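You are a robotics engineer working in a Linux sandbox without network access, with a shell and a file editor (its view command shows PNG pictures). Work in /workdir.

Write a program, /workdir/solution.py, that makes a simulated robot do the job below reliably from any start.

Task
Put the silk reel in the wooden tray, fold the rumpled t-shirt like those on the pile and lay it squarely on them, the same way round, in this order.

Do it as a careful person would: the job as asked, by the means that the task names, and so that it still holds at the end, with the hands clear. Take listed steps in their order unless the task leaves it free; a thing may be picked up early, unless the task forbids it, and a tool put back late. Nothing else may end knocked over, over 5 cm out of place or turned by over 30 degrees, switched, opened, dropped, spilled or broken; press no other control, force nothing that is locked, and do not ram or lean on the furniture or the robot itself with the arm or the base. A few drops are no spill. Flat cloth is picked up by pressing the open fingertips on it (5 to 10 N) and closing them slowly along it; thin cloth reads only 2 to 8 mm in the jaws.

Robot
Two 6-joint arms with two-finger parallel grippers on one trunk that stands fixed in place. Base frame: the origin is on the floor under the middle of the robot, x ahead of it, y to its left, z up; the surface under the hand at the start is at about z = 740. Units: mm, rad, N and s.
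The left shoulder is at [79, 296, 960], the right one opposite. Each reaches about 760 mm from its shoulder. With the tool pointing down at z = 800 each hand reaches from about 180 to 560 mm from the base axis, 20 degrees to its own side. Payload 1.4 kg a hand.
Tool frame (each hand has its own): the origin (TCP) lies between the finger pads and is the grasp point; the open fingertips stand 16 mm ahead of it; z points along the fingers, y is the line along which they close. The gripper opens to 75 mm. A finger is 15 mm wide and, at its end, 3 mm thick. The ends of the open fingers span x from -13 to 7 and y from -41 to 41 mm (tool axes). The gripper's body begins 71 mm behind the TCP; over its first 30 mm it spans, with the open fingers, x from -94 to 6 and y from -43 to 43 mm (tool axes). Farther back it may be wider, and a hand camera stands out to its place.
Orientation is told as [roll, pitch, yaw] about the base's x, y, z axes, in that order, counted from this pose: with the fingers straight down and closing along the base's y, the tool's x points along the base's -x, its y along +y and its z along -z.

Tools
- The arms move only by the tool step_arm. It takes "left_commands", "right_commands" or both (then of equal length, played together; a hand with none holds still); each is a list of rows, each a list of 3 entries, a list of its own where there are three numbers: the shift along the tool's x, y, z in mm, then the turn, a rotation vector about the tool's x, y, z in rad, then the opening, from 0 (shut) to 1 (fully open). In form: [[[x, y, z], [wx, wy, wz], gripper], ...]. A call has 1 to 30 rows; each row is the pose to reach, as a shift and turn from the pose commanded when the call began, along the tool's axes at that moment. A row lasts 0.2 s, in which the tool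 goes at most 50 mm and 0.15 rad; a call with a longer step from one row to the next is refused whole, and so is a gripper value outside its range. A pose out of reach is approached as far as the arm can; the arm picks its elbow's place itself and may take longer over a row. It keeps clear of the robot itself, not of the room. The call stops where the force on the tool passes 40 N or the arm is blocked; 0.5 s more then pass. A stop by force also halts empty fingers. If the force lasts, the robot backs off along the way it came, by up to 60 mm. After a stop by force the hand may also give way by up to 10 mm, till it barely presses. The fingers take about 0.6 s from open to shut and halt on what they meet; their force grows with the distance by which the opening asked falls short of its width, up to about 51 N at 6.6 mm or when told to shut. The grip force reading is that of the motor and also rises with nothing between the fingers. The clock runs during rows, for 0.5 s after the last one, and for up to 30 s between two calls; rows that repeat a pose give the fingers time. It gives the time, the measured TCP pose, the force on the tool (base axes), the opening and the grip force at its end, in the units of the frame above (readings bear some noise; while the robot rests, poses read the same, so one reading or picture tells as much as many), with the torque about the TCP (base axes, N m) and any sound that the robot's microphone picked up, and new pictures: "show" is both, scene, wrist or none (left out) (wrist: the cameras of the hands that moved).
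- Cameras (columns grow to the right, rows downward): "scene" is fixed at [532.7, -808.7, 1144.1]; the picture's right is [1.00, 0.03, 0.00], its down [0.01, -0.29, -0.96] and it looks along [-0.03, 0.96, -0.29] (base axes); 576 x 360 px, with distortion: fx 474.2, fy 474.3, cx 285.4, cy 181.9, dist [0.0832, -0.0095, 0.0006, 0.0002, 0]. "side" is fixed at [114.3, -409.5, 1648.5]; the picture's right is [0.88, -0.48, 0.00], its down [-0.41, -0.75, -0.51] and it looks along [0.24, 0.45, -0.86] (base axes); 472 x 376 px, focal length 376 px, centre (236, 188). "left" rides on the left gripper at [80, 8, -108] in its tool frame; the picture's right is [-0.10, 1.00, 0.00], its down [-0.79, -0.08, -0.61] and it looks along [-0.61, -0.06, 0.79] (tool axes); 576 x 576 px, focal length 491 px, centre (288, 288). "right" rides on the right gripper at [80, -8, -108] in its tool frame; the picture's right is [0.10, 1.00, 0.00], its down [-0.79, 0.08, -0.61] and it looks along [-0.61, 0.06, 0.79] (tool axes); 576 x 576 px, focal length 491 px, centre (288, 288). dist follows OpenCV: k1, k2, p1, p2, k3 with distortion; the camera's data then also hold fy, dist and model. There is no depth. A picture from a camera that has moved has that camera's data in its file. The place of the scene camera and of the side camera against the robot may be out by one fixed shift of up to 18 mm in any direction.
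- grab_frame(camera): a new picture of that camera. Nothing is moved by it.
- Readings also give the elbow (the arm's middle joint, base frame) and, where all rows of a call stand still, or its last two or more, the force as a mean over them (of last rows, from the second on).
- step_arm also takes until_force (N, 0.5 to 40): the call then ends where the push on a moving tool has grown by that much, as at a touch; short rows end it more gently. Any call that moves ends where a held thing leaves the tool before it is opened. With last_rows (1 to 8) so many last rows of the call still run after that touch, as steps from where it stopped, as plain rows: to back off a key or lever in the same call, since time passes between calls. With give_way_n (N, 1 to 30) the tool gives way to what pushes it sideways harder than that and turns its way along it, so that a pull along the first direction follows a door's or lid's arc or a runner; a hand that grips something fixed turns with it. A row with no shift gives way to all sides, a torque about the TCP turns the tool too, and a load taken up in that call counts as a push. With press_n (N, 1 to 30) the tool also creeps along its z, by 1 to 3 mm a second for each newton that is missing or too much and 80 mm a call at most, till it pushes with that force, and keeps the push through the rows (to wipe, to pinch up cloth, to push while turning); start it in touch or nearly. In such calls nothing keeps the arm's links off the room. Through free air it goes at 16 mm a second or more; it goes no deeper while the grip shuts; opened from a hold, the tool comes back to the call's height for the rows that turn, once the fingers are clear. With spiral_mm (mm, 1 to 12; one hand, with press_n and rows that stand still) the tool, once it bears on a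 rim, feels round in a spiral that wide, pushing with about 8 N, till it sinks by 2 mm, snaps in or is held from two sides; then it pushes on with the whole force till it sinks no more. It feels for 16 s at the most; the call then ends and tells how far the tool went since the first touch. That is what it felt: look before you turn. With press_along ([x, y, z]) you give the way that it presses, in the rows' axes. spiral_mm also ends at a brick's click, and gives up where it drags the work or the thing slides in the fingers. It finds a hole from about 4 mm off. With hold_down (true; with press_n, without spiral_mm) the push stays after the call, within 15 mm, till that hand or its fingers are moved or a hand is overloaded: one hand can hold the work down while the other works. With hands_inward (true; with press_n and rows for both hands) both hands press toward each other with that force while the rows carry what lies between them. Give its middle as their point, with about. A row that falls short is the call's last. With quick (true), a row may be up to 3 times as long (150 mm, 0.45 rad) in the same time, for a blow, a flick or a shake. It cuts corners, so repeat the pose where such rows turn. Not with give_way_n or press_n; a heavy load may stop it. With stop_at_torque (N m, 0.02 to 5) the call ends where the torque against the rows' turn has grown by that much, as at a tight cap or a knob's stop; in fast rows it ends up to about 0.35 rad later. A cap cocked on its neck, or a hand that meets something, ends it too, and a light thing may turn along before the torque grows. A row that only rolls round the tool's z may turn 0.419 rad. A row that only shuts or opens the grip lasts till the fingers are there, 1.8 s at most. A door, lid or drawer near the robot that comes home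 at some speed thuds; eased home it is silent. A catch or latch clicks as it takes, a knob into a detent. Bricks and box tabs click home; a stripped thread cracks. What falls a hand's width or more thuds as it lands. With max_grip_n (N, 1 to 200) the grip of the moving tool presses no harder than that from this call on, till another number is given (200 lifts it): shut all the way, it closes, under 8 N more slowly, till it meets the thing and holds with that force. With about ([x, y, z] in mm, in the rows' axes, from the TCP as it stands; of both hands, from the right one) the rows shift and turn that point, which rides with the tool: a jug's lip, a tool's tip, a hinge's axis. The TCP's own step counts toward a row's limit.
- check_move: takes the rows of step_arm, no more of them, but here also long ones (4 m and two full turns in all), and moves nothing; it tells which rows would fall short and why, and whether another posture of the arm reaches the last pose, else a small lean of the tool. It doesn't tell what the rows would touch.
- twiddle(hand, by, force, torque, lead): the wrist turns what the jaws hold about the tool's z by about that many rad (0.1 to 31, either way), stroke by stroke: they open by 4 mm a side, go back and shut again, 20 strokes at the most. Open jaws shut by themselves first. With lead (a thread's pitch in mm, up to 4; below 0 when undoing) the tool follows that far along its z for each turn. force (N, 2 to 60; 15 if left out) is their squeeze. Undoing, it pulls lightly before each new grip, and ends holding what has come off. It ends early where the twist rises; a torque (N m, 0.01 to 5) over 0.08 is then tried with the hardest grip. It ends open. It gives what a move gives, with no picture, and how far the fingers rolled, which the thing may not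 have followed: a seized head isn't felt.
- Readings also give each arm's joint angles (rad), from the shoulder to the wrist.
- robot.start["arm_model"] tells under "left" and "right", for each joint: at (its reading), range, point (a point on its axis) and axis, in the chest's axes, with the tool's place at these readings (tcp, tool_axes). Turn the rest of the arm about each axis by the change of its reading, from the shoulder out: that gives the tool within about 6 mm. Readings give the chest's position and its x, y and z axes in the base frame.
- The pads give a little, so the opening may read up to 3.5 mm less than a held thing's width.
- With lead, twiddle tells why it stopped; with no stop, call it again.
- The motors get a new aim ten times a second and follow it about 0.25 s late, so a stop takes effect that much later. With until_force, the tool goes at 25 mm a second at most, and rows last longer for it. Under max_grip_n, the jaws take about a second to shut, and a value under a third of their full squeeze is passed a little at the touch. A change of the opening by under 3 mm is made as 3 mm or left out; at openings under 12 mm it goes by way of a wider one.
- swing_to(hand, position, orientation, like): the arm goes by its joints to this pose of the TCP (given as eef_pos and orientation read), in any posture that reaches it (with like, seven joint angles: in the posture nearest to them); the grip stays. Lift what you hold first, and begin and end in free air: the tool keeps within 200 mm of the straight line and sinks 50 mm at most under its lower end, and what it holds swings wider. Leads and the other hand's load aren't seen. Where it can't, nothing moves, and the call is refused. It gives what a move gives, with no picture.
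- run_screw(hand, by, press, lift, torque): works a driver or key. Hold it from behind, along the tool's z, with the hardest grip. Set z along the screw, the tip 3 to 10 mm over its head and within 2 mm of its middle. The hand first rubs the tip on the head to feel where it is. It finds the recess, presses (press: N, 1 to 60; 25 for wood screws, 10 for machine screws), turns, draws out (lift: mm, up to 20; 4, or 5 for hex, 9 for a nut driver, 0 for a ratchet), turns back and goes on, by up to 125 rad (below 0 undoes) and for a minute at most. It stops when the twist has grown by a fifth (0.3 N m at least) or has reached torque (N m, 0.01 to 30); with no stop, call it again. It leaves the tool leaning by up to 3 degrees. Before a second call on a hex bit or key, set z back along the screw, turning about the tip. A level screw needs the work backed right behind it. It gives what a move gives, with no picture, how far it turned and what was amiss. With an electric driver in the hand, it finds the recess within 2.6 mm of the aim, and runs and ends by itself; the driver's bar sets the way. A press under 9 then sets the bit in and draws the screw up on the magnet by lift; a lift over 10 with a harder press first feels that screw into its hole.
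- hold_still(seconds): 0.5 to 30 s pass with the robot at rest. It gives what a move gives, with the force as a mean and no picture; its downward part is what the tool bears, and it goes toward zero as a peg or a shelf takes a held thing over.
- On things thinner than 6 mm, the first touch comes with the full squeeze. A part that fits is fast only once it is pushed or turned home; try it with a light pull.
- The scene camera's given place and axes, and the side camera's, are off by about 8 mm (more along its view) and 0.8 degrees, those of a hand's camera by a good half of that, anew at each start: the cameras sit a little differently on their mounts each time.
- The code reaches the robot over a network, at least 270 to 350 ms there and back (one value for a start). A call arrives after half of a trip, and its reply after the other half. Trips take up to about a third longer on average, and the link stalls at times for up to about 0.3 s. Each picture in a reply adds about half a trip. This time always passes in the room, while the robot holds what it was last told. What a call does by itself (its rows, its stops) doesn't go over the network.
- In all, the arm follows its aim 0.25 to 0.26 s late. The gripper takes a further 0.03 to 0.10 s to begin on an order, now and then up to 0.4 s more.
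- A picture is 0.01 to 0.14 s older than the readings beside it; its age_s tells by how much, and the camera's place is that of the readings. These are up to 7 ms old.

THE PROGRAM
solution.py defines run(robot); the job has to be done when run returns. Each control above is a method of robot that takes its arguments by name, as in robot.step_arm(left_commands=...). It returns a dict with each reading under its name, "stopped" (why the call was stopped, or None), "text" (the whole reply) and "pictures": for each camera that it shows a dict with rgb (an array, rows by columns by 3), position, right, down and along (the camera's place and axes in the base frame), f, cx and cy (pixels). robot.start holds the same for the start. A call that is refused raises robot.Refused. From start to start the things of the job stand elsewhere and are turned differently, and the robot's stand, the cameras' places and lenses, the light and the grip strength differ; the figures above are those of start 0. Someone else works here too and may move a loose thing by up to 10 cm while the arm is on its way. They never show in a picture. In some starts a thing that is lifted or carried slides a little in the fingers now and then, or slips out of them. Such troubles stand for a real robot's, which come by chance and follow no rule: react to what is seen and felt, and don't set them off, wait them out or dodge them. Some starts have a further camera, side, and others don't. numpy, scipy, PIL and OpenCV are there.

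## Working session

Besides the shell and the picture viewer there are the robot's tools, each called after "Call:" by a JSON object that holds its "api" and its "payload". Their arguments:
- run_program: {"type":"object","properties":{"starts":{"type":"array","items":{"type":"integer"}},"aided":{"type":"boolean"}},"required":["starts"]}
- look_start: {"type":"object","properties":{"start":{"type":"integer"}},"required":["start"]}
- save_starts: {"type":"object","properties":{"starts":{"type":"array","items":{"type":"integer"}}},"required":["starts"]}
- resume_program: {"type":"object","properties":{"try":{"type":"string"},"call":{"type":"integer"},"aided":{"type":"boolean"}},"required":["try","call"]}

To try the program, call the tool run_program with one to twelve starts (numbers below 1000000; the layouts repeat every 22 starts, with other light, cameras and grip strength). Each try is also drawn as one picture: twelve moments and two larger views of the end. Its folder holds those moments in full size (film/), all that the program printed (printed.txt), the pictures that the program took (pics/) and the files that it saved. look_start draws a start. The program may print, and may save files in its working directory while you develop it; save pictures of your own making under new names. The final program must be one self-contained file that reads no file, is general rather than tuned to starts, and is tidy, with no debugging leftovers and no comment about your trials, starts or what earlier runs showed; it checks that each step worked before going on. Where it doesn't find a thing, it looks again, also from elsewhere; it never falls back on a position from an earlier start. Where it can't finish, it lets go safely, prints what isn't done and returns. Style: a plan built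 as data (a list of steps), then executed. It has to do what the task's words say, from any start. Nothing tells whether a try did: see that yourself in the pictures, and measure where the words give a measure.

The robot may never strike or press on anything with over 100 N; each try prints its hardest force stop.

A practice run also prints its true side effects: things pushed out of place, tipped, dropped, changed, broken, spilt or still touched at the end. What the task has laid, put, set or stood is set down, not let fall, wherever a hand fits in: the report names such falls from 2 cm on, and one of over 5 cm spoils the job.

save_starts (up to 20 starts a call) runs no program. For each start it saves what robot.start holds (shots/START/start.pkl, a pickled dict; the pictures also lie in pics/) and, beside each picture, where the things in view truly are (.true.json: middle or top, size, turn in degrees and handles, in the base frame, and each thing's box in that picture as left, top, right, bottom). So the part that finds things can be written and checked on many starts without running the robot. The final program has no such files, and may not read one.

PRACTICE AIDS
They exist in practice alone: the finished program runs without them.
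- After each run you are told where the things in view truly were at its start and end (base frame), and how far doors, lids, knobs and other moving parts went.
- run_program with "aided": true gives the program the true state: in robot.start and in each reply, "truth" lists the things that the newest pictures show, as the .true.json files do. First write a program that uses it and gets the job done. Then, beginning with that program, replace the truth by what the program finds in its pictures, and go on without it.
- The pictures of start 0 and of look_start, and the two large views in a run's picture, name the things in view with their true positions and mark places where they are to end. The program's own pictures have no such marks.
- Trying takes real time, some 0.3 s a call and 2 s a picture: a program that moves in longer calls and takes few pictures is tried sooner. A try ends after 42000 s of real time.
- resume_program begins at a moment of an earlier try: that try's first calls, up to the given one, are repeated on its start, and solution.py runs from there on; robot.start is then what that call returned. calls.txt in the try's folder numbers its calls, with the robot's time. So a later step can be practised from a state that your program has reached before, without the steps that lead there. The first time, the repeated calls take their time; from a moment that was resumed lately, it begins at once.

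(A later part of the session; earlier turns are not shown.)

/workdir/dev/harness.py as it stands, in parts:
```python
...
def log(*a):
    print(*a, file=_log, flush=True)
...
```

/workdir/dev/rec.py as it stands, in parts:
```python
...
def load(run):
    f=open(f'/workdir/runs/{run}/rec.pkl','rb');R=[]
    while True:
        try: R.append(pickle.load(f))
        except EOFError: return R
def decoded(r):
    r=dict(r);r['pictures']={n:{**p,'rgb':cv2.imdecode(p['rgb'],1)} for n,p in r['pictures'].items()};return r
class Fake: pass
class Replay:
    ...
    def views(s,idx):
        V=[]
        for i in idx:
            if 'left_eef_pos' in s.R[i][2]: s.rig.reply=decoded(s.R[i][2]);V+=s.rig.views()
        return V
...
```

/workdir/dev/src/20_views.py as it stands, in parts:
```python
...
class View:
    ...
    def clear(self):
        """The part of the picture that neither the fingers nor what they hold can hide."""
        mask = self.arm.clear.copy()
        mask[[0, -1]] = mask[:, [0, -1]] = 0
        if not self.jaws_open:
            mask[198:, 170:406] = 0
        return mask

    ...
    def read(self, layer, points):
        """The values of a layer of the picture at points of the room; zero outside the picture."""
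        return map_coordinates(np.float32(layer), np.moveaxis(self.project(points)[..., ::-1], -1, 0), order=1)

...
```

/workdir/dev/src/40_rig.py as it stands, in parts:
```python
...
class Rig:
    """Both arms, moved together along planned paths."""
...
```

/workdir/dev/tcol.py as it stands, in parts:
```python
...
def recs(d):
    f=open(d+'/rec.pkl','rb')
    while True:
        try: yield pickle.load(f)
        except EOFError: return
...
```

View /workdir/dev/t.png

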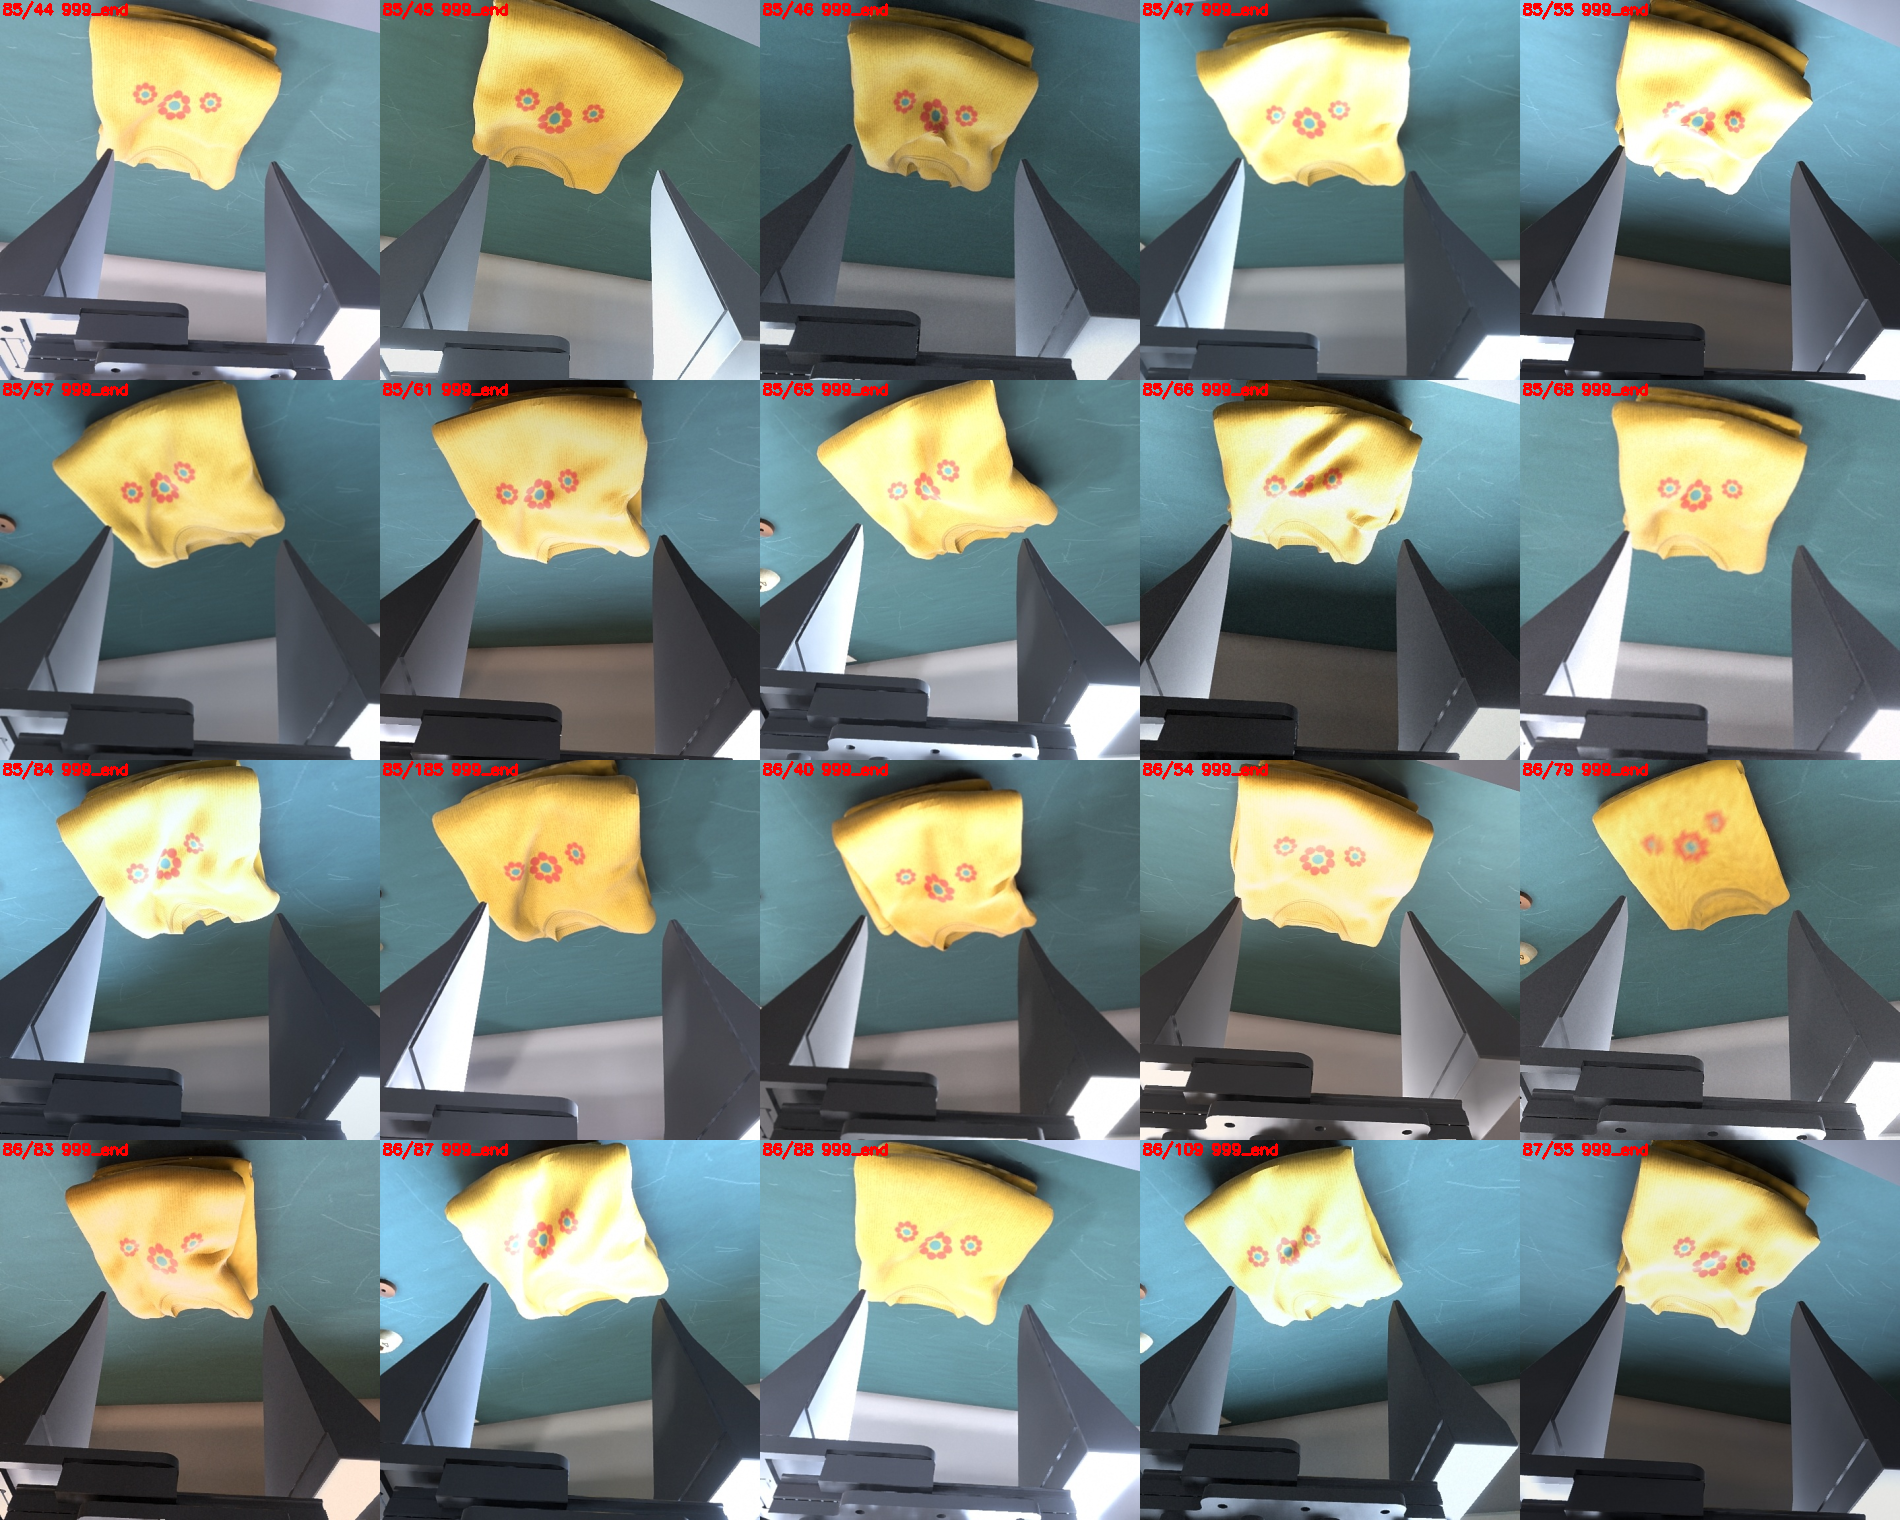

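```bash
cd /workdir/dev && python3 ln.py 85 86; grep -h "  end" /workdir/runs/08[56]_start*/log.txt | cut -c1-200; cat src/80_cloth.py
```

```text
085/44   neck 205 sh 188 hem 182 173 w 186 207 top 39 | neck 193 sh 184 hem 184 154 w 185 190 top 51 D.update(inset=32, opening=70, slack=12, ridge=24,
085/45   neck 211 sh 202 hem 184 150 w 187 173 top 38 | neck 209 sh 195 hem 187 118 w 187 188 top 45 D.update(length=152, end=20, apart=28)
085/46   neck 213 sh 203 hem 193 156 w 176 184 top 36 | neck 188 sh 182 hem 177 118 w 187 169 top 50 D.update(length=152, end=20, apart=28)
085/47   neck 217 sh 206 hem 178 167 w 196 191 top 43 | neck 203 sh 199 hem 183 155 w 199 192 top 41 D.update(length=152, end=20, apart=28)
085/55   neck 215 sh 204 hem 175 149 w 186 181 top 40 | neck 193 sh 186 hem 172 124 w 187 156 top 52 D.update(inset=32, opening=70, slack=12, ridge=24,
085/57   neck 212 sh 200 hem 177 177 w 192 186 top 35 | neck 197 sh 182 hem 173 163 w 195 195 top 51 D.update(inset=32, opening=70, slack=12, ridge=24,
085/61   neck 221 sh 203 hem 166 172 w 189 191 top 44 | neck 202 sh 191 hem 161 156 w 188 186 top 50 D.update(inset=32, opening=70, slack=12, ridge=24,
085/65   neck 217 sh 206 hem 180 183 w 187 180 top 37 | neck 194 sh 186 hem 176 164 w 184 189 top 47 
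085/66   neck 201 sh 194 hem 182 164 w 177 176 top 57 | neck 188 sh 176 hem 177 144 w 192 186 top 65 
085/68   neck 225 sh 204 hem 188 147 w 177 196 top 36 | neck 200 sh 193 hem 180 122 w 184 177 top 49 
085/84   neck 213 sh 200 hem 174 185 w 184 191 top 41 | neck 182 sh 180 hem 176 150 w 195 182 top 59 
085/185  neck 215 sh 205 hem 181 165 w 188 188 top 40 | neck 202 sh 193 hem 182 153 w 187 187 top 42 D.update(length=152, end=20, apart=28)
086/40   neck 215 sh 207 hem 172 163 w 187 170 top 36 | neck 200 sh 198 hem 173 154 w 186 177 top 37 
086/54   neck 209 sh 184 hem 185 156 w 187 210 top 44 | neck 201 sh 193 hem 188 138 w 188 182 top 38 
086/79   neck 208 sh 195 hem 171 175 w 187 178 top 48 | neck 208 sh 195 hem 171 175 w 187 178 top 48 
086/83   neck 210 sh 199 hem 198 194 w 164 179 top 37 | neck 191 sh 189 hem 180 174 w 164 160 top 48 
086/87   neck 203 sh 188 hem 182 190 w 171 192 top 45 | neck 189 sh 177 hem 160 178 w 171 199 top 42 
086/88   neck 207 sh 193 hem 178 171 w 193 184 top 36 | neck 197 sh 191 hem 177 154 w 195 185 top 40 
086/109  neck 211 sh 201 hem 176 185 w 185 179 top 34 | neck 188 sh 187 hem 175 171 w 184 187 top 47 
  end sides [187,181,187,205] top 84 TRUE [[77,24],[50,-45],[16,28],[24,-7],[98,6]] box [[85,94],[-96,89],[-112,-97],[93,-93]] pile [0,0]
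  end sides [190,179,185,189] top 93 TRUE [[81,-1],[53,-45],[20,31],[30,-23],[91,-10]] box [[80,89],[-99,81],[-106,-104],[83,-101]] pile [0,0]
  end sides [188,196,187,193] top 87 TRUE [[77,43],[9,-36],[31,29],[16,-13],[99,8]] box [[91,95],[-105,91],[-114,-96],[79,-93]] pile [0,0]
  end sides [169,175,187,190] top 92 TRUE [[81,18],[25,-37],[38,32],[12,-15],[93,-11]] box [[87,87],[-88,86],[-102,-100],[87,-82]] pile [0,0]
  end sides [192,190,199,208] top 83 TRUE [[75,50],[52,-49],[37,36],[20,-12],[97,16]] box [[87,101],[-103,95],[-107,-104],[101,-90]] pile [0,0]
  end sides [156,192,187,181] top 94 TRUE [[79,8],[33,-28],[41,18],[15,-28],[100,2]] box [[103,84],[-89,87],[-96,-100],[83,-71]] pile [0,0]
  end sides [195,176,195,187] top 93 TRUE [[66,28],[60,-33],[17,34],[20,-16],[91,9]] box [[70,103],[-106,90],[-104,-105],[83,-92]] pile [0,0]
  end sides [186,181,188,201] top 92 TRUE [[53,-2],[51,-42],[24,36],[8,14],[93,10]] box [[73,97],[-107,81],[-109,-107],[91,-88]] pile [0,0]
  end sides [189,172,184,200] top 89 TRUE [[55,62],[54,-4],[4,50],[15,11],[77,38]] box [[55,125],[-114,95],[-113,-89],[85,-62]] pile [0,0]
  end sides [186,182,192,170] top 107 TRUE [[78,36],[46,-42],[43,26],[-64,54],[89,9]] box [[77,84],[-105,85],[-92,-107],[78,-102]] pile [0,0]
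  end sides [177,192,184,194] top 91 TRUE [[77,23],[24,-37],[42,31],[22,-24],[99,6]] box [[91,95],[-100,81],[-101,-103],[92,-82]] pile [0,0]
  end sides [182,169,195,191] top 101 TRUE [[73,20],[53,-46],[-4,18],[24,-13],[81,8]] box [[70,101],[-99,92],[-103,-103],[87,-80]] pile [0,1]
  end sides [187,183,184,191] top 89 TRUE [[62,17],[60,-35],[3,39],[31,-21],[75,4]] box [[69,96],[-114,87],[-111,-97],[80,-91]] pile [0,0]
  end sides [177,179,186,217] top 79 TRUE [[69,10],[53,-53],[25,66],[29,35],[95,26]] box [[84,111],[-95,105],[-114,-80],[102,-65]] pile [1,1]
  end sides [182,184,188,203] top 80 TRUE [[79,52],[35,-40],[17,40],[-7,15],[95,11]] box [[82,100],[-102,91],[-110,-97],[92,-82]] pile [0,0]
  end sides [178,184,187,205] top 48 TRUE [[193,471],[244,429],[127,463],[162,418],[226,491]] box [[146,545],[16,415],[140,275],[279,426]] pile [0,0]
  end sides [160,181,164,198] top 90 TRUE [[71,18],[71,-31],[0,40],[-14,-5],[82,21]] box [[75,84],[-105,64],[-106,-100],[90,-75]] pile [0,0]
  end sides [199,169,171,185] top 84 TRUE [[48,72],[65,-27],[-4,36],[-15,16],[76,7]] box [[57,107],[-112,95],[-114,-76],[70,-92]] pile [0,0]
  end sides [185,185,195,196] top 82 TRUE [[73,2],[49,-40],[18,35],[26,-27],[93,-7]] box [[90,86],[-95,97],[-113,-97],[83,-99]] pile [0,0]


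# ---------------------------------------------------------------- handling cloth
# A spot is a goal for a pinch, measured from a place on the cloth's edge where "out" points away from the cloth.

Spot = namedtuple("Spot", "goal edge out opening")
HOVER = (4, 4, 0.2, 0.12, 0.06)


def spot(edge, out, inset, opening, yaw):
    return Spot(Goal(at_height(edge - inset * out, 0), yaw, 0.1, LEVEL), edge, out, opening)


def edge_shift(view, spot, level):
    """How much farther out than expected the view shows the spot's edge."""
    steps = np.arange(-45, 31.0)
    band = Frame(spot.edge, heading(spot.out)).placed(np.stack(np.meshgrid(steps, np.arange(-4, 5.0)), axis=-1))
    cloth, table = (view.read(layer, at_height(band, level)).mean(axis=0) for layer in (view.colours.cloth, view.colours.table))
    agreement = np.cumsum(cloth - table)
    best = agreement.argmax()
    if agreement[best] < 4 or agreement[best] - agreement[-1] < 2:
        raise Trouble("the edge of the shirt is not where it was")
    return steps[best] + 0.5


def press_and_close(rig, station, force, level):
    """Presses the open fingertips on the cloth and closes them along it; takes that up again if a layer slips."""
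    rig.move(lifted(station, 2 * level + 6), speed=150)
    arms = {hand: rig.arms[hand] for hand in station}
    for _ in range(3):
        try:
            rig.move(station, speed=100)
            rig.play({hand: [arm.told + share * (arm.pressing(force) - arm.told) for share in (0.2, 0.4, 0.6, 0.8, 1, 1)]
                      for hand, arm in arms.items()})
            steps = max(int(max(arm.opening for arm in arms.values()) - 7) // 8, 0)
            return rig.play({hand: [arm.told] * (steps + 1) for hand, arm in arms.items()},
                            {hand: [*np.linspace(arm.opening, min(arm.opening, 14), steps + 1)[1:], 0.0]
                             for hand, arm in arms.items()})
        except Stopped as stop:
            if "left the tool" not in str(stop):
                raise
            for hand, arm in arms.items():
                arm.opening = rig.width(hand) * (rig.width(hand) > 12)


def pinch(rig, spots, force, level, least=1.5):
    """Pinches up cloth that lies about level mm high; a hand that misses tries again with a wider bite.

    Returns the spots as they were taken."""
    taken, waiting = {}, list(spots)
    for wider, wanted in ((0, least), (6, 0.85 * least), (12, 0.7 * least)):
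        for hand in waiting:
            rig.open_with_next_move([hand], min(spots[hand].opening + wider, OPEN))
        edges = {hand: spots[hand].goal._replace(p=at_height((spots[hand].edge + spots[hand].goal.p[:2]) / 2, level)) for hand in waiting}
        views = rig.look(shifted(rig.backed_off(edges, 85), 0, HOVER))
        for hand in waiting:
            goal, _, out, opening = spots[hand]
            shift = (edge_shift(views[hand], spots[hand], level) - wider / 2) * out
            taken[hand] = spots[hand]._replace(goal=goal._replace(p=goal.p + [*shift, 0]), opening=opening + wider)
            rig.arms[hand].held_from = lifted({hand: taken[hand].goal}, level + 8)[hand]
        station = {hand: taken[hand].goal for hand in waiting}
        try:
            press_and_close(rig, station, force, level)
            rig.move(lifted(station, 10), speed=60)
        except Stopped:
            rig.move(lifted(station, 10), speed=60)
        waiting = [hand for hand in station if not wanted <= rig.width(hand) < 20]
        if not waiting:
            return taken
        rig.set_jaws(waiting, [24.0])
        rig.move(lifted(rig.goals(waiting), 30))
    raise Trouble("the fingers get no hold of the shirt")


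def let_go(rig, opening, sweep=np.zeros(2), apart=np.zeros(2)):
    """Opens both hands a little, strokes the pinched ridge flat along the sweep, and draws them up."""
    rig.set_jaws(HANDS, [opening])
    swept = {hand: goal._replace(p=goal.p + [*(sweep + SIDE[hand] * apart), 2], slack=CARRY) for hand, goal in rig.goals().items()}
    rig.move(swept, lifted(swept, 25), lifted(swept, 80), speed=120)
    rig.open_with_next_move()


def see_shirt(job, frame, targets, level):
    """Looks at pairs of places of a frame, then at whatever part of the shirt was not in view; notes its outline."""
    rig, views = job.rig, []
    for pair in targets:
        views += rig.look({hand: watching(hand, frame.at(*place), level) for hand, place in zip(HANDS, pair)}).values()
    beside_pile = clearance(painted(job.pile.frame.placed(FOLDED))) > 22
    for _ in range(3):
        seen = TableMap(views, level)
        found = outlines(solid(seen.cloth & beside_pile, 4), 15000)
        if not found:
            views += gaze(rig, SURVEY)
            continue
        job.shirt = found[0]
        cut = job.shirt[read_map(clearance(solid(~seen.seen, 6)), job.shirt) < 5]
        if len(cut) < 12:
            return
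        place = cut[len(cut) // 2]
        views.append(rig.look(alone(nearer_hand(place), watching(nearer_hand(place), place, level)))[nearer_hand(place)])
    if not found:
        raise Trouble("the shirt is not to be seen")


def span_at(points, a, axis=0):
    """The least and the greatest of the other coordinate where an outline crosses a line."""
    other = points[abs(points[:, axis] - a) < 6, 1 - axis]
    if not len(other):
        raise Trouble("the shirt has lost its shape")
    return other.min(), other.max()
```

```bash
cd /workdir/dev && cat src/60_find.py src/70_reel.py src/90_plan.py
```

```text
# ---------------------------------------------------------------- looking for things

# Viewpoints for either hand: distance from the shoulder, inward swing, height, tilt and turn (mm and degrees).
SURVEY = [(230, -15, 195, -15, 0), (300, -12, 250, 0, 0), (330, 15, 200, 10, 85), (400, 10, 150, 0, 40),
          (400, 10, 150, 0, -40), (480, 20, 180, 15, 0), (320, 33, 245, 0, 0), (230, 35, 195, -15, 0)]
OUTSKIRTS = [(250, 0, 230, 10, 80), (420, -5, 220, 15, 60), (500, 0, 220, 20, 0), (380, 25, 260, 20, -30)]
PARKING = (300, -12, 250, 0, 0)

# Ways to watch a place: the fingertips' height, their least and greatest tilt, and the place's angle off their axis.
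Look = namedtuple("Look", "height least most angle")
STEEPLY, ASLANT, PAST_A_LOAD = Look(210, -0.3, 0.2, 0.48), Look(150, 0.3, 0.4, 0.48), Look(230, -0.1, 0.4, 0.29)

REEL_RADIUS, REEL_LENGTH = 16.5, 42.0
TRAY_SIZE, TRAY_HEIGHT, TRAY_FLOOR = np.array([130.0, 110.0]), 20.0, 5.0
PILE_HEIGHT = 42.0
FOLDED = np.array([(-114, 0), (-114, 92), (88, 92), (114, 57), (102, 35), (102, -35), (114, -57), (88, -92),
                   (-114, -92), (-114, 0)], float)       # outline of a folded shirt, the collar ahead

Sight = namedtuple("Sight", "frame sure lying", defaults=(False,))


def viewpoint(hand, radius, inward, height, tilt, turn):
    swing = -SIDE[hand] * np.radians(inward)
    place = shoulder(hand)[:2] + radius * direction(swing)
    return Goal(at_height(place, height), swing + SIDE[hand] * np.radians(turn), np.radians(tilt), LOOK)


def alone(hand, goal):
    """A station for one hand, with the other out of its way."""
    return {hand: goal, OTHER[hand]: viewpoint(OTHER[hand], *PARKING)}


def nearer_hand(place):
    return min(HANDS, key=lambda hand: reach(hand, place))


def watching(hand, place, level=0.0, turn=0.0, look=STEEPLY):
    """A goal from which the hand's camera has a place in the clear part of its picture."""
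    h, yaw = look.height + 0.6 * level, azimuth(hand, place) + turn
    tilt = np.clip((reach(hand, place) - 520) / 460, look.least, look.most)
    camera, ray = np.array([(82, 0, -124), (-np.sin(look.angle), 0, np.cos(look.angle))]) @ attitude(yaw, tilt).T
    middle = camera - ray * (h - level + camera[2]) / ray[2]
    return Goal(at_height(place - middle[:2], h), yaw, tilt, LOOK)


def gaze(rig, viewpoints):
    return [view for v in viewpoints for view in rig.look({hand: viewpoint(hand, *v) for hand in HANDS}).values()]


def inspect(rig, hand, place, level=0.0, look=STEEPLY):
    """Views of a place from the two sides that suit the arm best."""
    turns = np.arange(-1.6, 1.7, 0.2)
    stations = [alone(hand, watching(hand, place, level, turn, look)) for turn in turns]
    costs = postures(rig.arms, stations)[1] + 3 * turns ** 2
    first = np.argmin(costs[:-4] + costs[4:])
    return [rig.look(stations[index])[hand] for index in (first, first + 4)]


def locate(rig, name, find, last, level, look=STEEPLY, hand=None):
    """Looks closely where a thing was last seen. Follows it if it has moved, and searches the table if it is gone."""
    searches, place = [SURVEY, OUTSKIRTS, SURVEY], last and last.frame.origin
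    for _ in range(8):
        if place is not None:
            sight = find(inspect(rig, hand or nearer_hand(place), place, level, look))
            if sight and sight.sure and norm(sight.frame.origin - place) < 50:
                return sight
        elif searches:
            sight = find(gaze(rig, searches.pop(0)))
        place = sight and sight.frame.origin
    raise Trouble(f"the {name} is not to be seen")


def find_tray(views):
    """The frame of the tray, along its longer side."""
    for outline in outlines(solid(TableMap(views, TRAY_HEIGHT).wood, 5), 3000):
        middle, sides, degrees = cv2.minAreaRect(np.float32(outline))
        if min(sides) > 55 and max(sides) < 175 and middle[0] > TABLE_FRONT:
            frame = Frame(middle, np.radians(degrees + 90 * (sides[1] > sides[0])))
            return Sight(frame, np.all(abs(np.sort(sides)[::-1] - TRAY_SIZE) < 16))
    return None


def reel_surface():
    """Points on an upright reel about its middle, their normals, and which of them lie on the thread."""
    ring = np.array([[*direction(angle), 0] for angle in np.arange(16) * np.pi / 8])
    up = np.tile([0.0, 0.0, 1.0], (16, 1))
    bands = [(14.5 * ring + z * up, ring) for z in (-14, -5, 5, 13)]
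    bands += [(radius * ring + end * REEL_LENGTH / 2 * up, end * up) for end in (-1, 1) for radius in (8, 14.5)]
    points, normals = map(np.vstack, zip(*bands))
    return points, normals, normals[:, 2] == 0


def reel_match(views, middles, axes):
    """For each of the middles, the share of the reel's visible surface that has the right colour in the views."""
    points, normals, thread = reel_surface()
    points, right, total = middles[:, None] + points @ axes.T, 0.0, 1e-6
    for view in views:
        weight = np.maximum(normals @ axes.T @ unit(view.camera.p - middles.mean(axis=0)) - 0.25, 0)
        weight = weight * view.read(view.clear(), points)
        red, table = (view.read(layer, points) for layer in (view.colours.red, view.colours.table))
        right = right + np.sum(weight * np.where(thread, red, 1 - red - table), axis=1)
        total = total + weight.sum(axis=1)
    return right / (total + 1)


def reel_near(views, guesses):
    """The reel, standing or lying within 25 mm of one of the guessed places; a lying reel's frame runs along its axis."""
    best, sight = 0.55, None
    stances = [(False, 0.0)] + [(True, angle) for angle in np.arange(8) * np.pi / 8]
    for middle, (lying, angle) in product(guesses, stances):
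        axes = turned(2, angle) @ turned(1, lying * np.pi / 2)
        for step in (5.0, 1.0):
            places = middle + step * np.mgrid[-4:5, -4:5].reshape(2, -1).T
            match = reel_match(views, at_height(places, REEL_RADIUS if lying else REEL_LENGTH / 2), axes)
            middle = places[match > match.max() - 0.015].mean(axis=0)
        if match.max() > best:
            best, sight = match.max(), Sight(Frame(middle, angle), match.max() > 0.75, lying)
    return sight


def find_reel(views):
    patches = outlines(solid(TableMap(views, 12).red, 2), 80)
    return reel_near(views, [patch.mean(axis=0) for patch in patches if area(patch) < 2500 and patch[:, 0].min() > TABLE_FRONT][:8])


def find_pile(views):
    """The frame of the pile's top shirt, toward its collar."""
    for outline in outlines(solid(TableMap(views, PILE_HEIGHT - 8).cloth, 4), 15000):
        if area(outline) < 60000:
            middle, _, degrees = cv2.minAreaRect(np.float32(outline))
            frame, miss = fit_edge(FOLDED, outline, np.array([middle]), np.radians(degrees + np.arange(0, 360, 90)))
            return Sight(frame, miss < 6)
    return None


# ---------------------------------------------------------------- the reel

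EASY_REACH, GRASP_HEIGHT, CARRY_HEIGHT = 650.0, 24.0, 100.0
FIRM = (0.5, 0.5, 0.1, 0.03, 0.02)


def see_reel(job):
    job.reel = locate(job.rig, "silk reel", find_reel, job.reel, REEL_LENGTH / 2, ASLANT)


def see_tray(job, look=STEEPLY, hand=None):
    job.tray = locate(job.rig, "tray", find_tray, job.tray, TRAY_HEIGHT, look, hand)


def sees_reel_and_tray(job):
    see_tray(job)
    see_reel(job)
    return True


def within_tray(job):
    return bool(np.all(abs(job.tray.frame.of(job.reel.frame.origin)) < TRAY_SIZE / 2 - REEL_RADIUS))


def reel_is_in_tray(job):
    see_reel(job)
    see_tray(job)
    return within_tray(job)


def halfway_place(job):
    """A bare place that both hands reach."""
    places = np.mgrid[400:721:10, -250:251:10].reshape(2, -1).T.astype(float)
    farthest = np.max([np.linalg.norm(places - shoulder(hand)[:2], axis=1) for hand in HANDS], axis=0)
    room = read_map(clearance(job.room.taken() | ~solid(job.room.seen, 10)), places)
    return places[np.argmin(crowding(room, 55, 10) + crowding(-farthest, -560, 60))]


def reel_hold(hand, place, floor, yaw, tilt):
    """The goal at which the pads lie beside a reel that rests at the place."""
    return Goal(at_height(place, floor + GRASP_HEIGHT) + TIP[2] * attitude(yaw, tilt)[:, 2], yaw, tilt, FIRM)


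def best_hold(rig, hand, reel, target):
    """The yaws at the reel and at the target, and the one tilt for both, that suit the arm best."""
    start = reel.frame.origin
    yaw = facing(hand, start, reel.frame.angle + np.pi / 2) if reel.lying else azimuth(hand, start)
    choices = [(yaw, azimuth(hand, target) + turn, tilt) for turn in (0, -0.6, 0.6, -1.2, 1.2)
               for tilt in (0.3, 0.45, 0.6, 0.75)]
    costs = [postures(rig.arms, [alone(hand, reel_hold(hand, place, 0, choice[end], choice[2])) for choice in choices])[1]
             for end, place in enumerate((start, target))]
    return choices[np.argmin(sum(costs) + [abs(choice[1] - azimuth(hand, target)) for choice in choices])]


def take_reel(job, hand, floor, yaw, tilt):
    rig, place = job.rig, job.reel.frame.origin
    above = rig.backed_off({hand: reel_hold(hand, place, floor, yaw, tilt)}, 120)[hand]
    seen = reel_near([rig.look(alone(hand, above))[hand]], [place])
    if not seen or not seen.sure or norm(seen.frame.origin - place) > 24:
        raise Trouble("the reel is no longer where it was")
    hold = {hand: reel_hold(hand, (place + seen.frame.origin) / 2, floor, yaw, tilt)}
    rig.move(rig.backed_off(hold, 60), hold, speed=100, rest=1)
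    rig.arms[hand].held_from = hold[hand]
    rig.set_jaws([hand], [50.0, 42.0, 0.0])
    rig.move(lifted(hold, CARRY_HEIGHT), speed=120)
    check_hold(rig, [hand], REEL_RADIUS)


def is_over_tray(job, view):
    """Whether the view shows no bare table where the tray should be."""
    inside = np.mgrid[-1:1:15j, -1:1:15j].reshape(2, -1).T * (TRAY_SIZE / 2 - 8)
    points = at_height(job.tray.frame.placed(inside), TRAY_HEIGHT / 2)
    return view.read(view.colours.table & (view.clear() > 0), points).mean() < 0.04


def carry_reel(job):
    """Takes the reel toward the tray; where no hand reaches both, to a place from which the other hand can.

    Returns whether it went all the way."""
    rig, start, tray = job.rig, job.reel.frame.origin, job.tray.frame.origin
    hand = min(HANDS, key=lambda hand: max(reach(hand, start), reach(hand, tray)))
    direct = reach(hand, tray) < EASY_REACH and reach(hand, start) < EASY_REACH + 70
    direct = direct or nearer_hand(start) == nearer_hand(tray) or reach(nearer_hand(tray), start) < EASY_REACH + 40
    hand, target = (hand, tray) if direct else (nearer_hand(start), halfway_place(job))
    yaw, end_yaw, tilt = best_hold(rig, hand, job.reel, target)
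    lower = (REEL_LENGTH / 2 - REEL_RADIUS) * job.reel.lying
    take_reel(job, hand, -lower, yaw, tilt)
    for _ in range(4):
        hold = {hand: reel_hold(hand, target, TRAY_FLOOR * direct - lower - 1, end_yaw, tilt)}
        view = rig.look(lifted(hold, CARRY_HEIGHT))[hand]
        check_hold(rig, [hand], REEL_RADIUS)
        if not direct or is_over_tray(job, view):
            break
        see_tray(job, PAST_A_LOAD, hand)
        target = job.tray.frame.origin
    else:
        raise Trouble("the hand does not get over the tray")
    job.reel = job.reel._replace(frame=Frame(target, end_yaw))
    rig.arms[hand].held_from = hold[hand]
    set_down(rig, hold)
    rig.set_jaws([hand], [42.0, 50.0])
    clear = rig.backed_off(rig.goals([hand]), 60)
    rig.move(clear, lifted(clear, 50), speed=120)
    rig.open_with_next_move()
    return direct


def put_reel_in_tray(job):
    if not within_tray(job) and not carry_reel(job):
        see_reel(job)
        carry_reel(job)


# ---------------------------------------------------------------- the plan


class Job:
    """The robot, and what was last seen of each thing."""

    def __init__(self, robot):
        self.rig = Rig(robot)
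        self.views = self.rig.views()
        self.room = self.others = self.reel = self.tray = self.pile = self.shirt = None
        self.strip = self.landing = self.hem = self.fold = None
        self.matches = 0


def survey(job):
    """Looks over the table with both hands, and learns from the pictures where the hands truly are."""
    rig = job.rig
    rig.restart()
    job.views += gaze(rig, OUTSKIRTS if job.room else SURVEY)
    job.matches = calibrate(rig.arms, job.views)
    job.room = TableMap(job.views)
    job.reel, job.tray, job.pile = (find(job.views) for find in (find_reel, find_tray, find_pile))
    job.shirt = next(iter(outlines(solid(job.room.cloth, 4), 60000)), None)


def knows_the_table(job):
    if job.matches < 30 or any(thing is None for thing in (job.reel, job.tray, job.pile, job.shirt)):
        return False
    to_be_moved = painted(job.shirt) | painted(job.reel.frame.origin + box(np.array([60, 60])))
    job.others = job.room.taken() & (clearance(to_be_moved) > 12)
    across = to_places(np.argwhere(solid(job.room.table, 10))[:, ::-1])[:, 1]
    for hand, arm in job.rig.arms.items():
        arm.side_room = max(SIDE_ROOM, np.max(SIDE[hand] * across))
        arm.pile = at_height(job.pile.frame.origin, -100), np.append(abs(FOLDED @ job.pile.frame.axes).max(axis=0) + 8, 100 + PILE_HEIGHT + 15)
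    return True


# A step: what it achieves, the look that tells whether it can begin, the deed, the look that tells whether it worked.
Step = namedtuple("Step", "aim ready deed done tries")
PLAN = [
    Step("find the things on the table", None, survey, knows_the_table, 3),
    Step("put the silk reel in the tray", sees_reel_and_tray, put_reel_in_tray, reel_is_in_tray, 5),
    Step("lay the t-shirt face down with one side folded in", lies_face_up, turn_face_down, lies_face_down, 3),
    Step("fold in its other side", lies_face_down, fold_other_side, is_a_strip, 3),
    Step("fold it in half", is_a_strip, fold_in_half, is_folded, 3),
    Step("lay it on the pile", is_folded, lay_on_pile, lies_on_pile, 3),
]


def carry_out(job, step, just_seen):
    """Tries a step, each time after a fresh look, until it is seen to have worked. Returns whether it did."""
    for attempt in range(step.tries):
        try:
            if step.ready and (attempt or step.ready is not just_seen) and not step.ready(job):
                return False
            step.deed(job)
            if step.done(job):
                return True
            print(f"Did not manage to {step.aim}.")
        except (Trouble, job.rig.robot.Refused) as trouble:
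            print(f"Could not {step.aim}: {trouble}.")
            let_go_safely(job.rig)
    return False


def run(robot):
    job, just_seen = Job(robot), None
    for index, step in enumerate(PLAN):
        if not carry_out(job, step, just_seen):
            print("Not done:", "; ".join(left.aim for left in PLAN[index:]))
            return
        just_seen = step.done
    print("The reel is in the tray, and the t-shirt lies folded on the pile.")
```

```bash
cd /workdir/dev && cat st2.py; grep -h "pinch" /workdir/runs/08[56]_start*/log.txt | awk 'NR%4==0' | cut -c1-120 | head -24
```

```text
exec(open('rec.py').read())
import re
for d in sorted(glob.glob('/workdir/runs/08[3-6]_start*')):
    run=os.path.basename(d);L=open(d+'/log.txt').read().split('\n')
    f=open(d+'/rec.pkl','rb');recs=[]
    try:
        while len(recs)<62: recs.append(pickle.load(f))
    except EOFError: pass
    fk=Fake();fk.start=decoded(recs[0][2]);rig=Rig(fk)
    for h,(e,c) in pickle.load(open(d+'/cal.pkl','rb')).items(): rig.arms[h].errors,rig.arms[h].clear=e,c
    out=[]
    for i,l in enumerate(L):
        if l.startswith('  carry'):
            hand=l.split()[1];place=np.array(eval(re.search(r'\[.*?\]',L[i-1]).group()),float)
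            c=next(int(x.split()[0].strip('#')) for x in L[i+1:] if 'step_arm' in x)
            if c>=len(recs) or not recs[c][2]['pictures']: continue
            rig.reply=decoded(recs[c][2]);v=[v for v in rig.views() if v.arm.hand==hand]
            s=reel_near(v,[place]);m=s and reel_match(v,at_height([s.frame.origin],21),np.eye(3))[0]
            far=reel_near(v,[place+35*direction(azimuth(hand,place))]);far2=reel_near(v,[place-35*direction(azimuth(hand,place))])
            out.append('%s t%s %s m%.2f %s | %s %s'%(hand[0],l.split(',')[-1][:-1],s and (s.frame.origin-place).round(),m or 0,s and 'L'*s.lying,*[x and (int(x.sure),int(norm(x.frame.origin-place)),'L'*x.lying) for x in (far,far2)]))
    print(run[:3],run[9:],*out,sep='  ')
  pinch l-0 r+2 l off[14,-11,3] ang[47,-9,-4] w7.8 r off[-9,10,2] ang[47,24,2] w7.8
  pinch l-2 r+0 l off[18,-8,3] ang[58,-16,-4] w8.3 r off[-8,14,4] ang[48,27,2] w10.8
  pinch l-0 r+4 l off[14,-7,1] ang[56,-5,-3] w7.1 r off[-7,12,4] ang[51,35,2] w7.1
  pinch l-0 r-2 l off[15,-9,1] ang[60,-17,-4] w4.8 r off[-9,12,2] ang[59,29,3] w8.4
  pinch l+0 r+0 l off[6,-2,1] ang[54,9,-1] w2.1 r off[3,0,2] ang[54,8,-1] w1.6
  pinch l-0 r+2 l off[2,-3,-2] ang[56,5,-1] w2.2 r off[2,-2,-1] ang[56,7,-1] w1.9
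  pinch l-2 r+2 l off[0,-3,-5] ang[43,15,-1] w2.2 r off[1,-3,-2] ang[43,2,-1] w1.8
  pinch l+2 r+6 l off[3,-2,1] ang[53,7,-1] w1.6 r off[0,-5,0] ang[53,3,-1] w2.1
  pinch l-2 r-2 l off[-2,2,-1] ang[-11,19,0] w4.9 r off[-2,2,-1] ang[7,31,1] w2.7
  pinch l-12 l off[18,-9,3] ang[59,-20,-5] w8.3
  pinch l-4 r+2 l off[17,-7,0] ang[59,-11,-4] w8.4 r off[-11,7,0] ang[57,34,2] w8.2
  pinch l-4 r-2 l off[17,-8,4] ang[62,-18,-5] w8.4 r off[-11,9,1] ang[56,27,3] w7.8
  pinch l-4 r-4 l off[12,-6,0] ang[64,-20,-3] w6.2 r off[-11,8,3] ang[56,31,3] w7.0
  pinch l-2 r-2 l off[5,-6,-3] ang[-139,-3,2] w3.8 r off[-5,4,1] ang[42,3,3] w4.9
  pinch l-2 r-4 l off[4,-4,-4] ang[-122,3,1] w4.6 r off[-11,2,-3] ang[56,4,3] w3.2
  pinch l-2 r-8 l off[4,-7,1] ang[-131,-1,3] w2.6 r off[-8,2,-4] ang[48,5,3] w3.4
  pinch l-2 r-2 l off[2,-3,-2] ang[-130,2,1] w4.2 r off[-6,3,-3] ang[46,2,2] w4.2
  pinch l-6 r-0 l off[17,-6,2] ang[70,-20,-4] w10.2 r off[-8,11,1] ang[40,28,2] w8.3
  pinch l+8 r-6 l off[22,-15,2] ang[52,-17,-6] w8.1 r off[-10,12,4] ang[40,18,3] w7.8
  pinch l-2 r-0 l off[22,-7,2] ang[64,-17,-5] w8.5 r off[-10,14,4] ang[52,29,3] w7.4
```

```bash
cd /workdir/dev && sed -i "s/08\[3-6\]_start/08[5-6]_start/; s/s and 'L'\*s.lying/s and 'L'*s.lying+'?'*(not s.sure)/" st2.py && time python3 st2.py 2>&1 | cut -c1-170
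```

```text
085  185  r t34 [-2.  1.] m0.96  | (0, 49, 'L') (0, 10, '')
085  44  r t43 [-3. -0.] m0.95  | (0, 12, 'L') (1, 10, '')  l t34 [-3.  2.] m0.95  | (1, 52, 'L') (1, 6, '')
085  45  l t43 [-4. -9.] m0.94  | (1, 15, 'L') (1, 10, 'L')
085  46  r t26 [-2.  1.] m0.96  | (0, 43, 'L') (1, 11, '')  l t34 [-1.  3.] m0.95  | (0, 53, 'L') (1, 6, '')
085  47  r t17 [1. 1.] m0.96  | (0, 10, '') (1, 59, '')  l t34 [-1. -0.] m0.95  | (1, 4, '') (1, 5, '')
085  55  l t43 [-2.  4.] m0.95  | (1, 7, 'L') (1, 10, '')
085  57  r t34 [-4.  1.] m0.95  | (1, 49, 'L') (1, 11, '')
085  61  r t17 [0. 1.] m0.95  | (0, 40, 'L') (0, 11, '')  l t43 [1. 7.] m0.94  | (1, 68, 'L') (1, 7, '')
085  65  r t17 [0. 2.] m0.96  | (0, 39, 'L') (0, 11, '')  l t17 [3. 1.] m0.95  | (1, 6, '') (0, 6, '')
085  66  r t43 [-6. -2.] m0.95  | (0, 54, 'L') (1, 11, '')  l t34 [1. 3.] m0.95  | (1, 7, '') (1, 9, '')
085  68  r t26 [-2.  2.] m0.96  | (0, 44, 'L') (0, 11, '')  l t34 [0. 2.] m0.95  | (1, 6, '') (1, 6, '')
085  84  r t26 [-1.  2.] m0.96  | (0, 43, 'L') (0, 10, '')  l t17 [-0.  2.] m0.96  | (1, 9, '') (0, 10, '')
086  109  r t17 [0. 2.] m0.93  | (0, 40, 'L') (0, 10, '')  l t17 [-5. -1.] m0.52 ? | (0, 54, '') (0, 6, '')
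086  40  r t26 [-1.  0.] m0.96  | (0, 46, 'L') (1, 10, '')  l t17 [0. 1.] m0.96  | (0, 45, '') (0, 10, '')
086  51  l t43 [-5.  7.] m0.92  | (1, 9, 'L') (1, 12, '')  l t43 [-4.  6.] m0.92  | (1, 13, 'L') (1, 8, '')  l t43 [-5.  6.] m0.92  | (1, 7, 'L') (1, 11, '')
086  54  l t34 [-1. -1.] m0.95  | (1, 4, '') (1, 3, '')
086  56  l t43 [-6.  4.] m0.94  | (1, 6, 'L') (1, 7, '')  l t43 [-8.  5.] m0.93  | (1, 8, 'L') (1, 8, '')  l t43 [ 0. -1.] m0.94  | (1, 3, '') (1, 1, '')
086  58  l t43 [-5. -4.] m0.94  | (1, 9, 'L') (1, 7, 'L')  l t43 [-6. -2.] m0.94  | (1, 9, 'L') (1, 8, '')  l t43 [-5. -3.] m0.94  | (1, 6, '') (1, 7, 'L')
086  79  r t34 [-3.  1.] m0.95  | (1, 50, 'L') (1, 10, '')
086  83  r t17 [-0.  1.] m0.96  | (0, 42, 'L') (0, 10, '')  l t43 [2. 9.] m0.91  | (1, 68, 'L') (1, 9, '')
086  87  r t17 [0. 2.] m0.96  | (0, 40, 'L') (0, 11, '')  l t17 [ 2. -0.] m0.96  | (1, 6, '') (0, 6, '')
086  88  r t43 [-1.  0.] m0.95  | (0, 11, 'L') (0, 11, '')  l t34 [0. 2.] m0.95  | (1, 7, '') (1, 9, '')
real	0m6.184s
user	0m5.994s
sys	0m0.304s
```

```bash
cd /workdir/dev && cat > st3.py <<'E'
exec(open('rec.py').read())
import re
d='/workdir/runs/086_start109';L=open(d+'/log.txt').read().split('\n')
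f=open(d+'/rec.pkl','rb');recs=[pickle.load(f) for _ in range(62)]
fk=Fake();fk.start=decoded(recs[0][2]);rig=Rig(fk)
for h,(e,c) in pickle.load(open(d+'/cal.pkl','rb')).items(): rig.arms[h].errors,rig.arms[h].clear=e,c
ims=[]
for i,l in enumerate(L):
    if l.startswith('  carry'):
        hand=l.split()[1];place=np.array(eval(re.search(r'\[.*?\]',L[i-1]).group()),float)
        c=next(int(x.split()[0].strip('#')) for x in L[i+1:] if 'step_arm' in x)
        rig.reply=decoded(recs[c][2]);v=[v for v in rig.views() if v.arm.hand==hand][0]
        m=np.dstack([v.colours.red*255,v.colours.table*255,v.clear()*120]).astype('u1')
        ims.append(np.hstack([v.rgb[:340,140:440],m[:340,140:440]]))
cv2.imwrite('t.png',np.hstack(ims)[...,::-1])
E
python3 st3.py; cat src/20_views.py
```

```text
# ---------------------------------------------------------------- pictures

CLEAR_OF_GRIPPER = [(0, 0), (575, 0), (575, 290), (450, 165), (385, 165), (385, 380),
                    (205, 380), (205, 165), (130, 165), (0, 300)]
SHUT_FINGERS = [(270, 215), (325, 215), (475, 470), (575, 470), (575, 575), (0, 575), (0, 470), (125, 470)]
Colours = namedtuple("Colours", "table cloth wood red")


def surrounded(mask, votes, width):
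    """The patches of a mask for which the votes in and about them add up to more than nothing."""
    patches = cv2.connectedComponents(cv2.dilate(np.uint8(mask), np.ones((2 * width + 1, 2 * width + 1))))[1]
    return mask & (np.bincount(patches.ravel(), votes.ravel()) > 0)[patches]


def classify(rgb):
    """Sorts the pixels by colour into green table, yellow cloth with its print, brown wood and red thread."""
    r, g, b = cv2.split(cv2.GaussianBlur(rgb, (0, 0), 1.0).astype(np.float32) + 4)
    redness, yellowness = np.log(r / g), np.log(g / b)
    table = (redness < -0.07) & (yellowness < 0.2)
    cloth = (redness > -0.1) & (yellowness > np.maximum(0.18, 0.1 + 1.25 * redness))
    glare = (g > 222) & (r > 222) & ~cloth
    cloth |= surrounded(glare, np.float32(cloth) - table, 3) | glare & (yellowness > 0.04)
    red = redness > np.maximum(0.4, 0.34 + 0.75 * yellowness)
    printed = surrounded(red, (cloth - 0.55) * ~red, 10)
    wood = (redness > 0.16) & (redness < 0.7) & (yellowness > 0.03) & (yellowness < 1.15 * redness)
    return Colours(table, cloth | printed, wood & ~red, red & ~printed)


class View:
    """A picture from a hand's camera, with the arm's readings at that moment."""

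    def __init__(self, arm, picture, reading):
        self.arm, self.rgb, self.colours = arm, picture["rgb"], classify(picture["rgb"])
        self.K = np.array([[picture["f"], 0, picture["cx"] - 0.5], [0, picture["f"], picture["cy"] - 0.5], [0, 0, 1]])
        self.q = inverse(arm.hand, reading)
        self.torques = weight_torques(arm.hand, self.q)
        axes = np.column_stack([picture["right"], picture["down"], picture["along"]])
        self.mount = Pose(reading.R.T @ (picture["position"] - reading.p), reading.R.T @ axes)
        self.camera = self.camera_with(arm.errors)
        self.jaws_open = arm.opening == OPEN

    def clear(self):
        """The part of the picture that neither the fingers nor what they hold can hide."""
        mask = self.arm.clear.copy()
        mask[[0, -1]] = mask[:, [0, -1]] = 0
        if not self.jaws_open:
            mask[198:, 170:406] = 0
        return mask

    def camera_with(self, errors):
        tool = forward(self.arm.hand, bent(self.q, self.torques, errors))[0]
        mount = remounted(self.mount, errors)
        return Pose(tool.p + tool.R @ mount.p, tool.R @ mount.R)

    def rays(self, pixels):
        pixels = np.asarray(pixels, float).reshape(-1, 2)
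        return np.column_stack([pixels, np.ones(len(pixels))]) @ np.linalg.inv(self.K).T

    def to_plane(self, pixels, h=0.0):
        """Where the pixels lie if they show something h mm over the table."""
        d = self.rays(pixels) @ self.camera.R.T
        return self.camera.p[:2] + d[:, :2] * ((TABLE_Z + h - self.camera.p[2]) / np.minimum(d[:, 2:], -1e-3))

    def project(self, points):
        u = (points - self.camera.p) @ self.camera.R @ self.K.T
        return u[..., :2] / np.maximum(u[..., 2:], 1e-3)

    def read(self, layer, points):
        """The values of a layer of the picture at points of the room; zero outside the picture."""
        return map_coordinates(np.float32(layer), np.moveaxis(self.project(points)[..., ::-1], -1, 0), order=1)

    def homography(self, origin, step, h=0.0):
        """From a grid over the table (columns along x, rows along y) to the picture."""
        c = self.camera.p
        return self.K @ self.camera.R.T @ np.array([[step, 0, origin[0] - c[0]], [0, step, origin[1] - c[1]],
                                                    [0, 0, TABLE_Z + h - c[2]]])

    def warp(self, image, origin, size, step, h=0.0):
        return cv2.warpPerspective(image, self.homography(origin, step, h), size,
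                                   flags=cv2.WARP_INVERSE_MAP | cv2.INTER_LINEAR)

    def depths(self, h=0.0):
        """For each pixel, how far ahead of the camera the level h mm over the table lies."""
        a = self.camera.R[2] @ np.linalg.inv(self.K)
        rows, columns = np.ogrid[:self.rgb.shape[0], :self.rgb.shape[1]]
        slope = np.minimum(a[0] * columns + a[1] * rows + a[2], -1e-3)
        return ((TABLE_Z + h - self.camera.p[2]) / slope).astype(np.float32)
```

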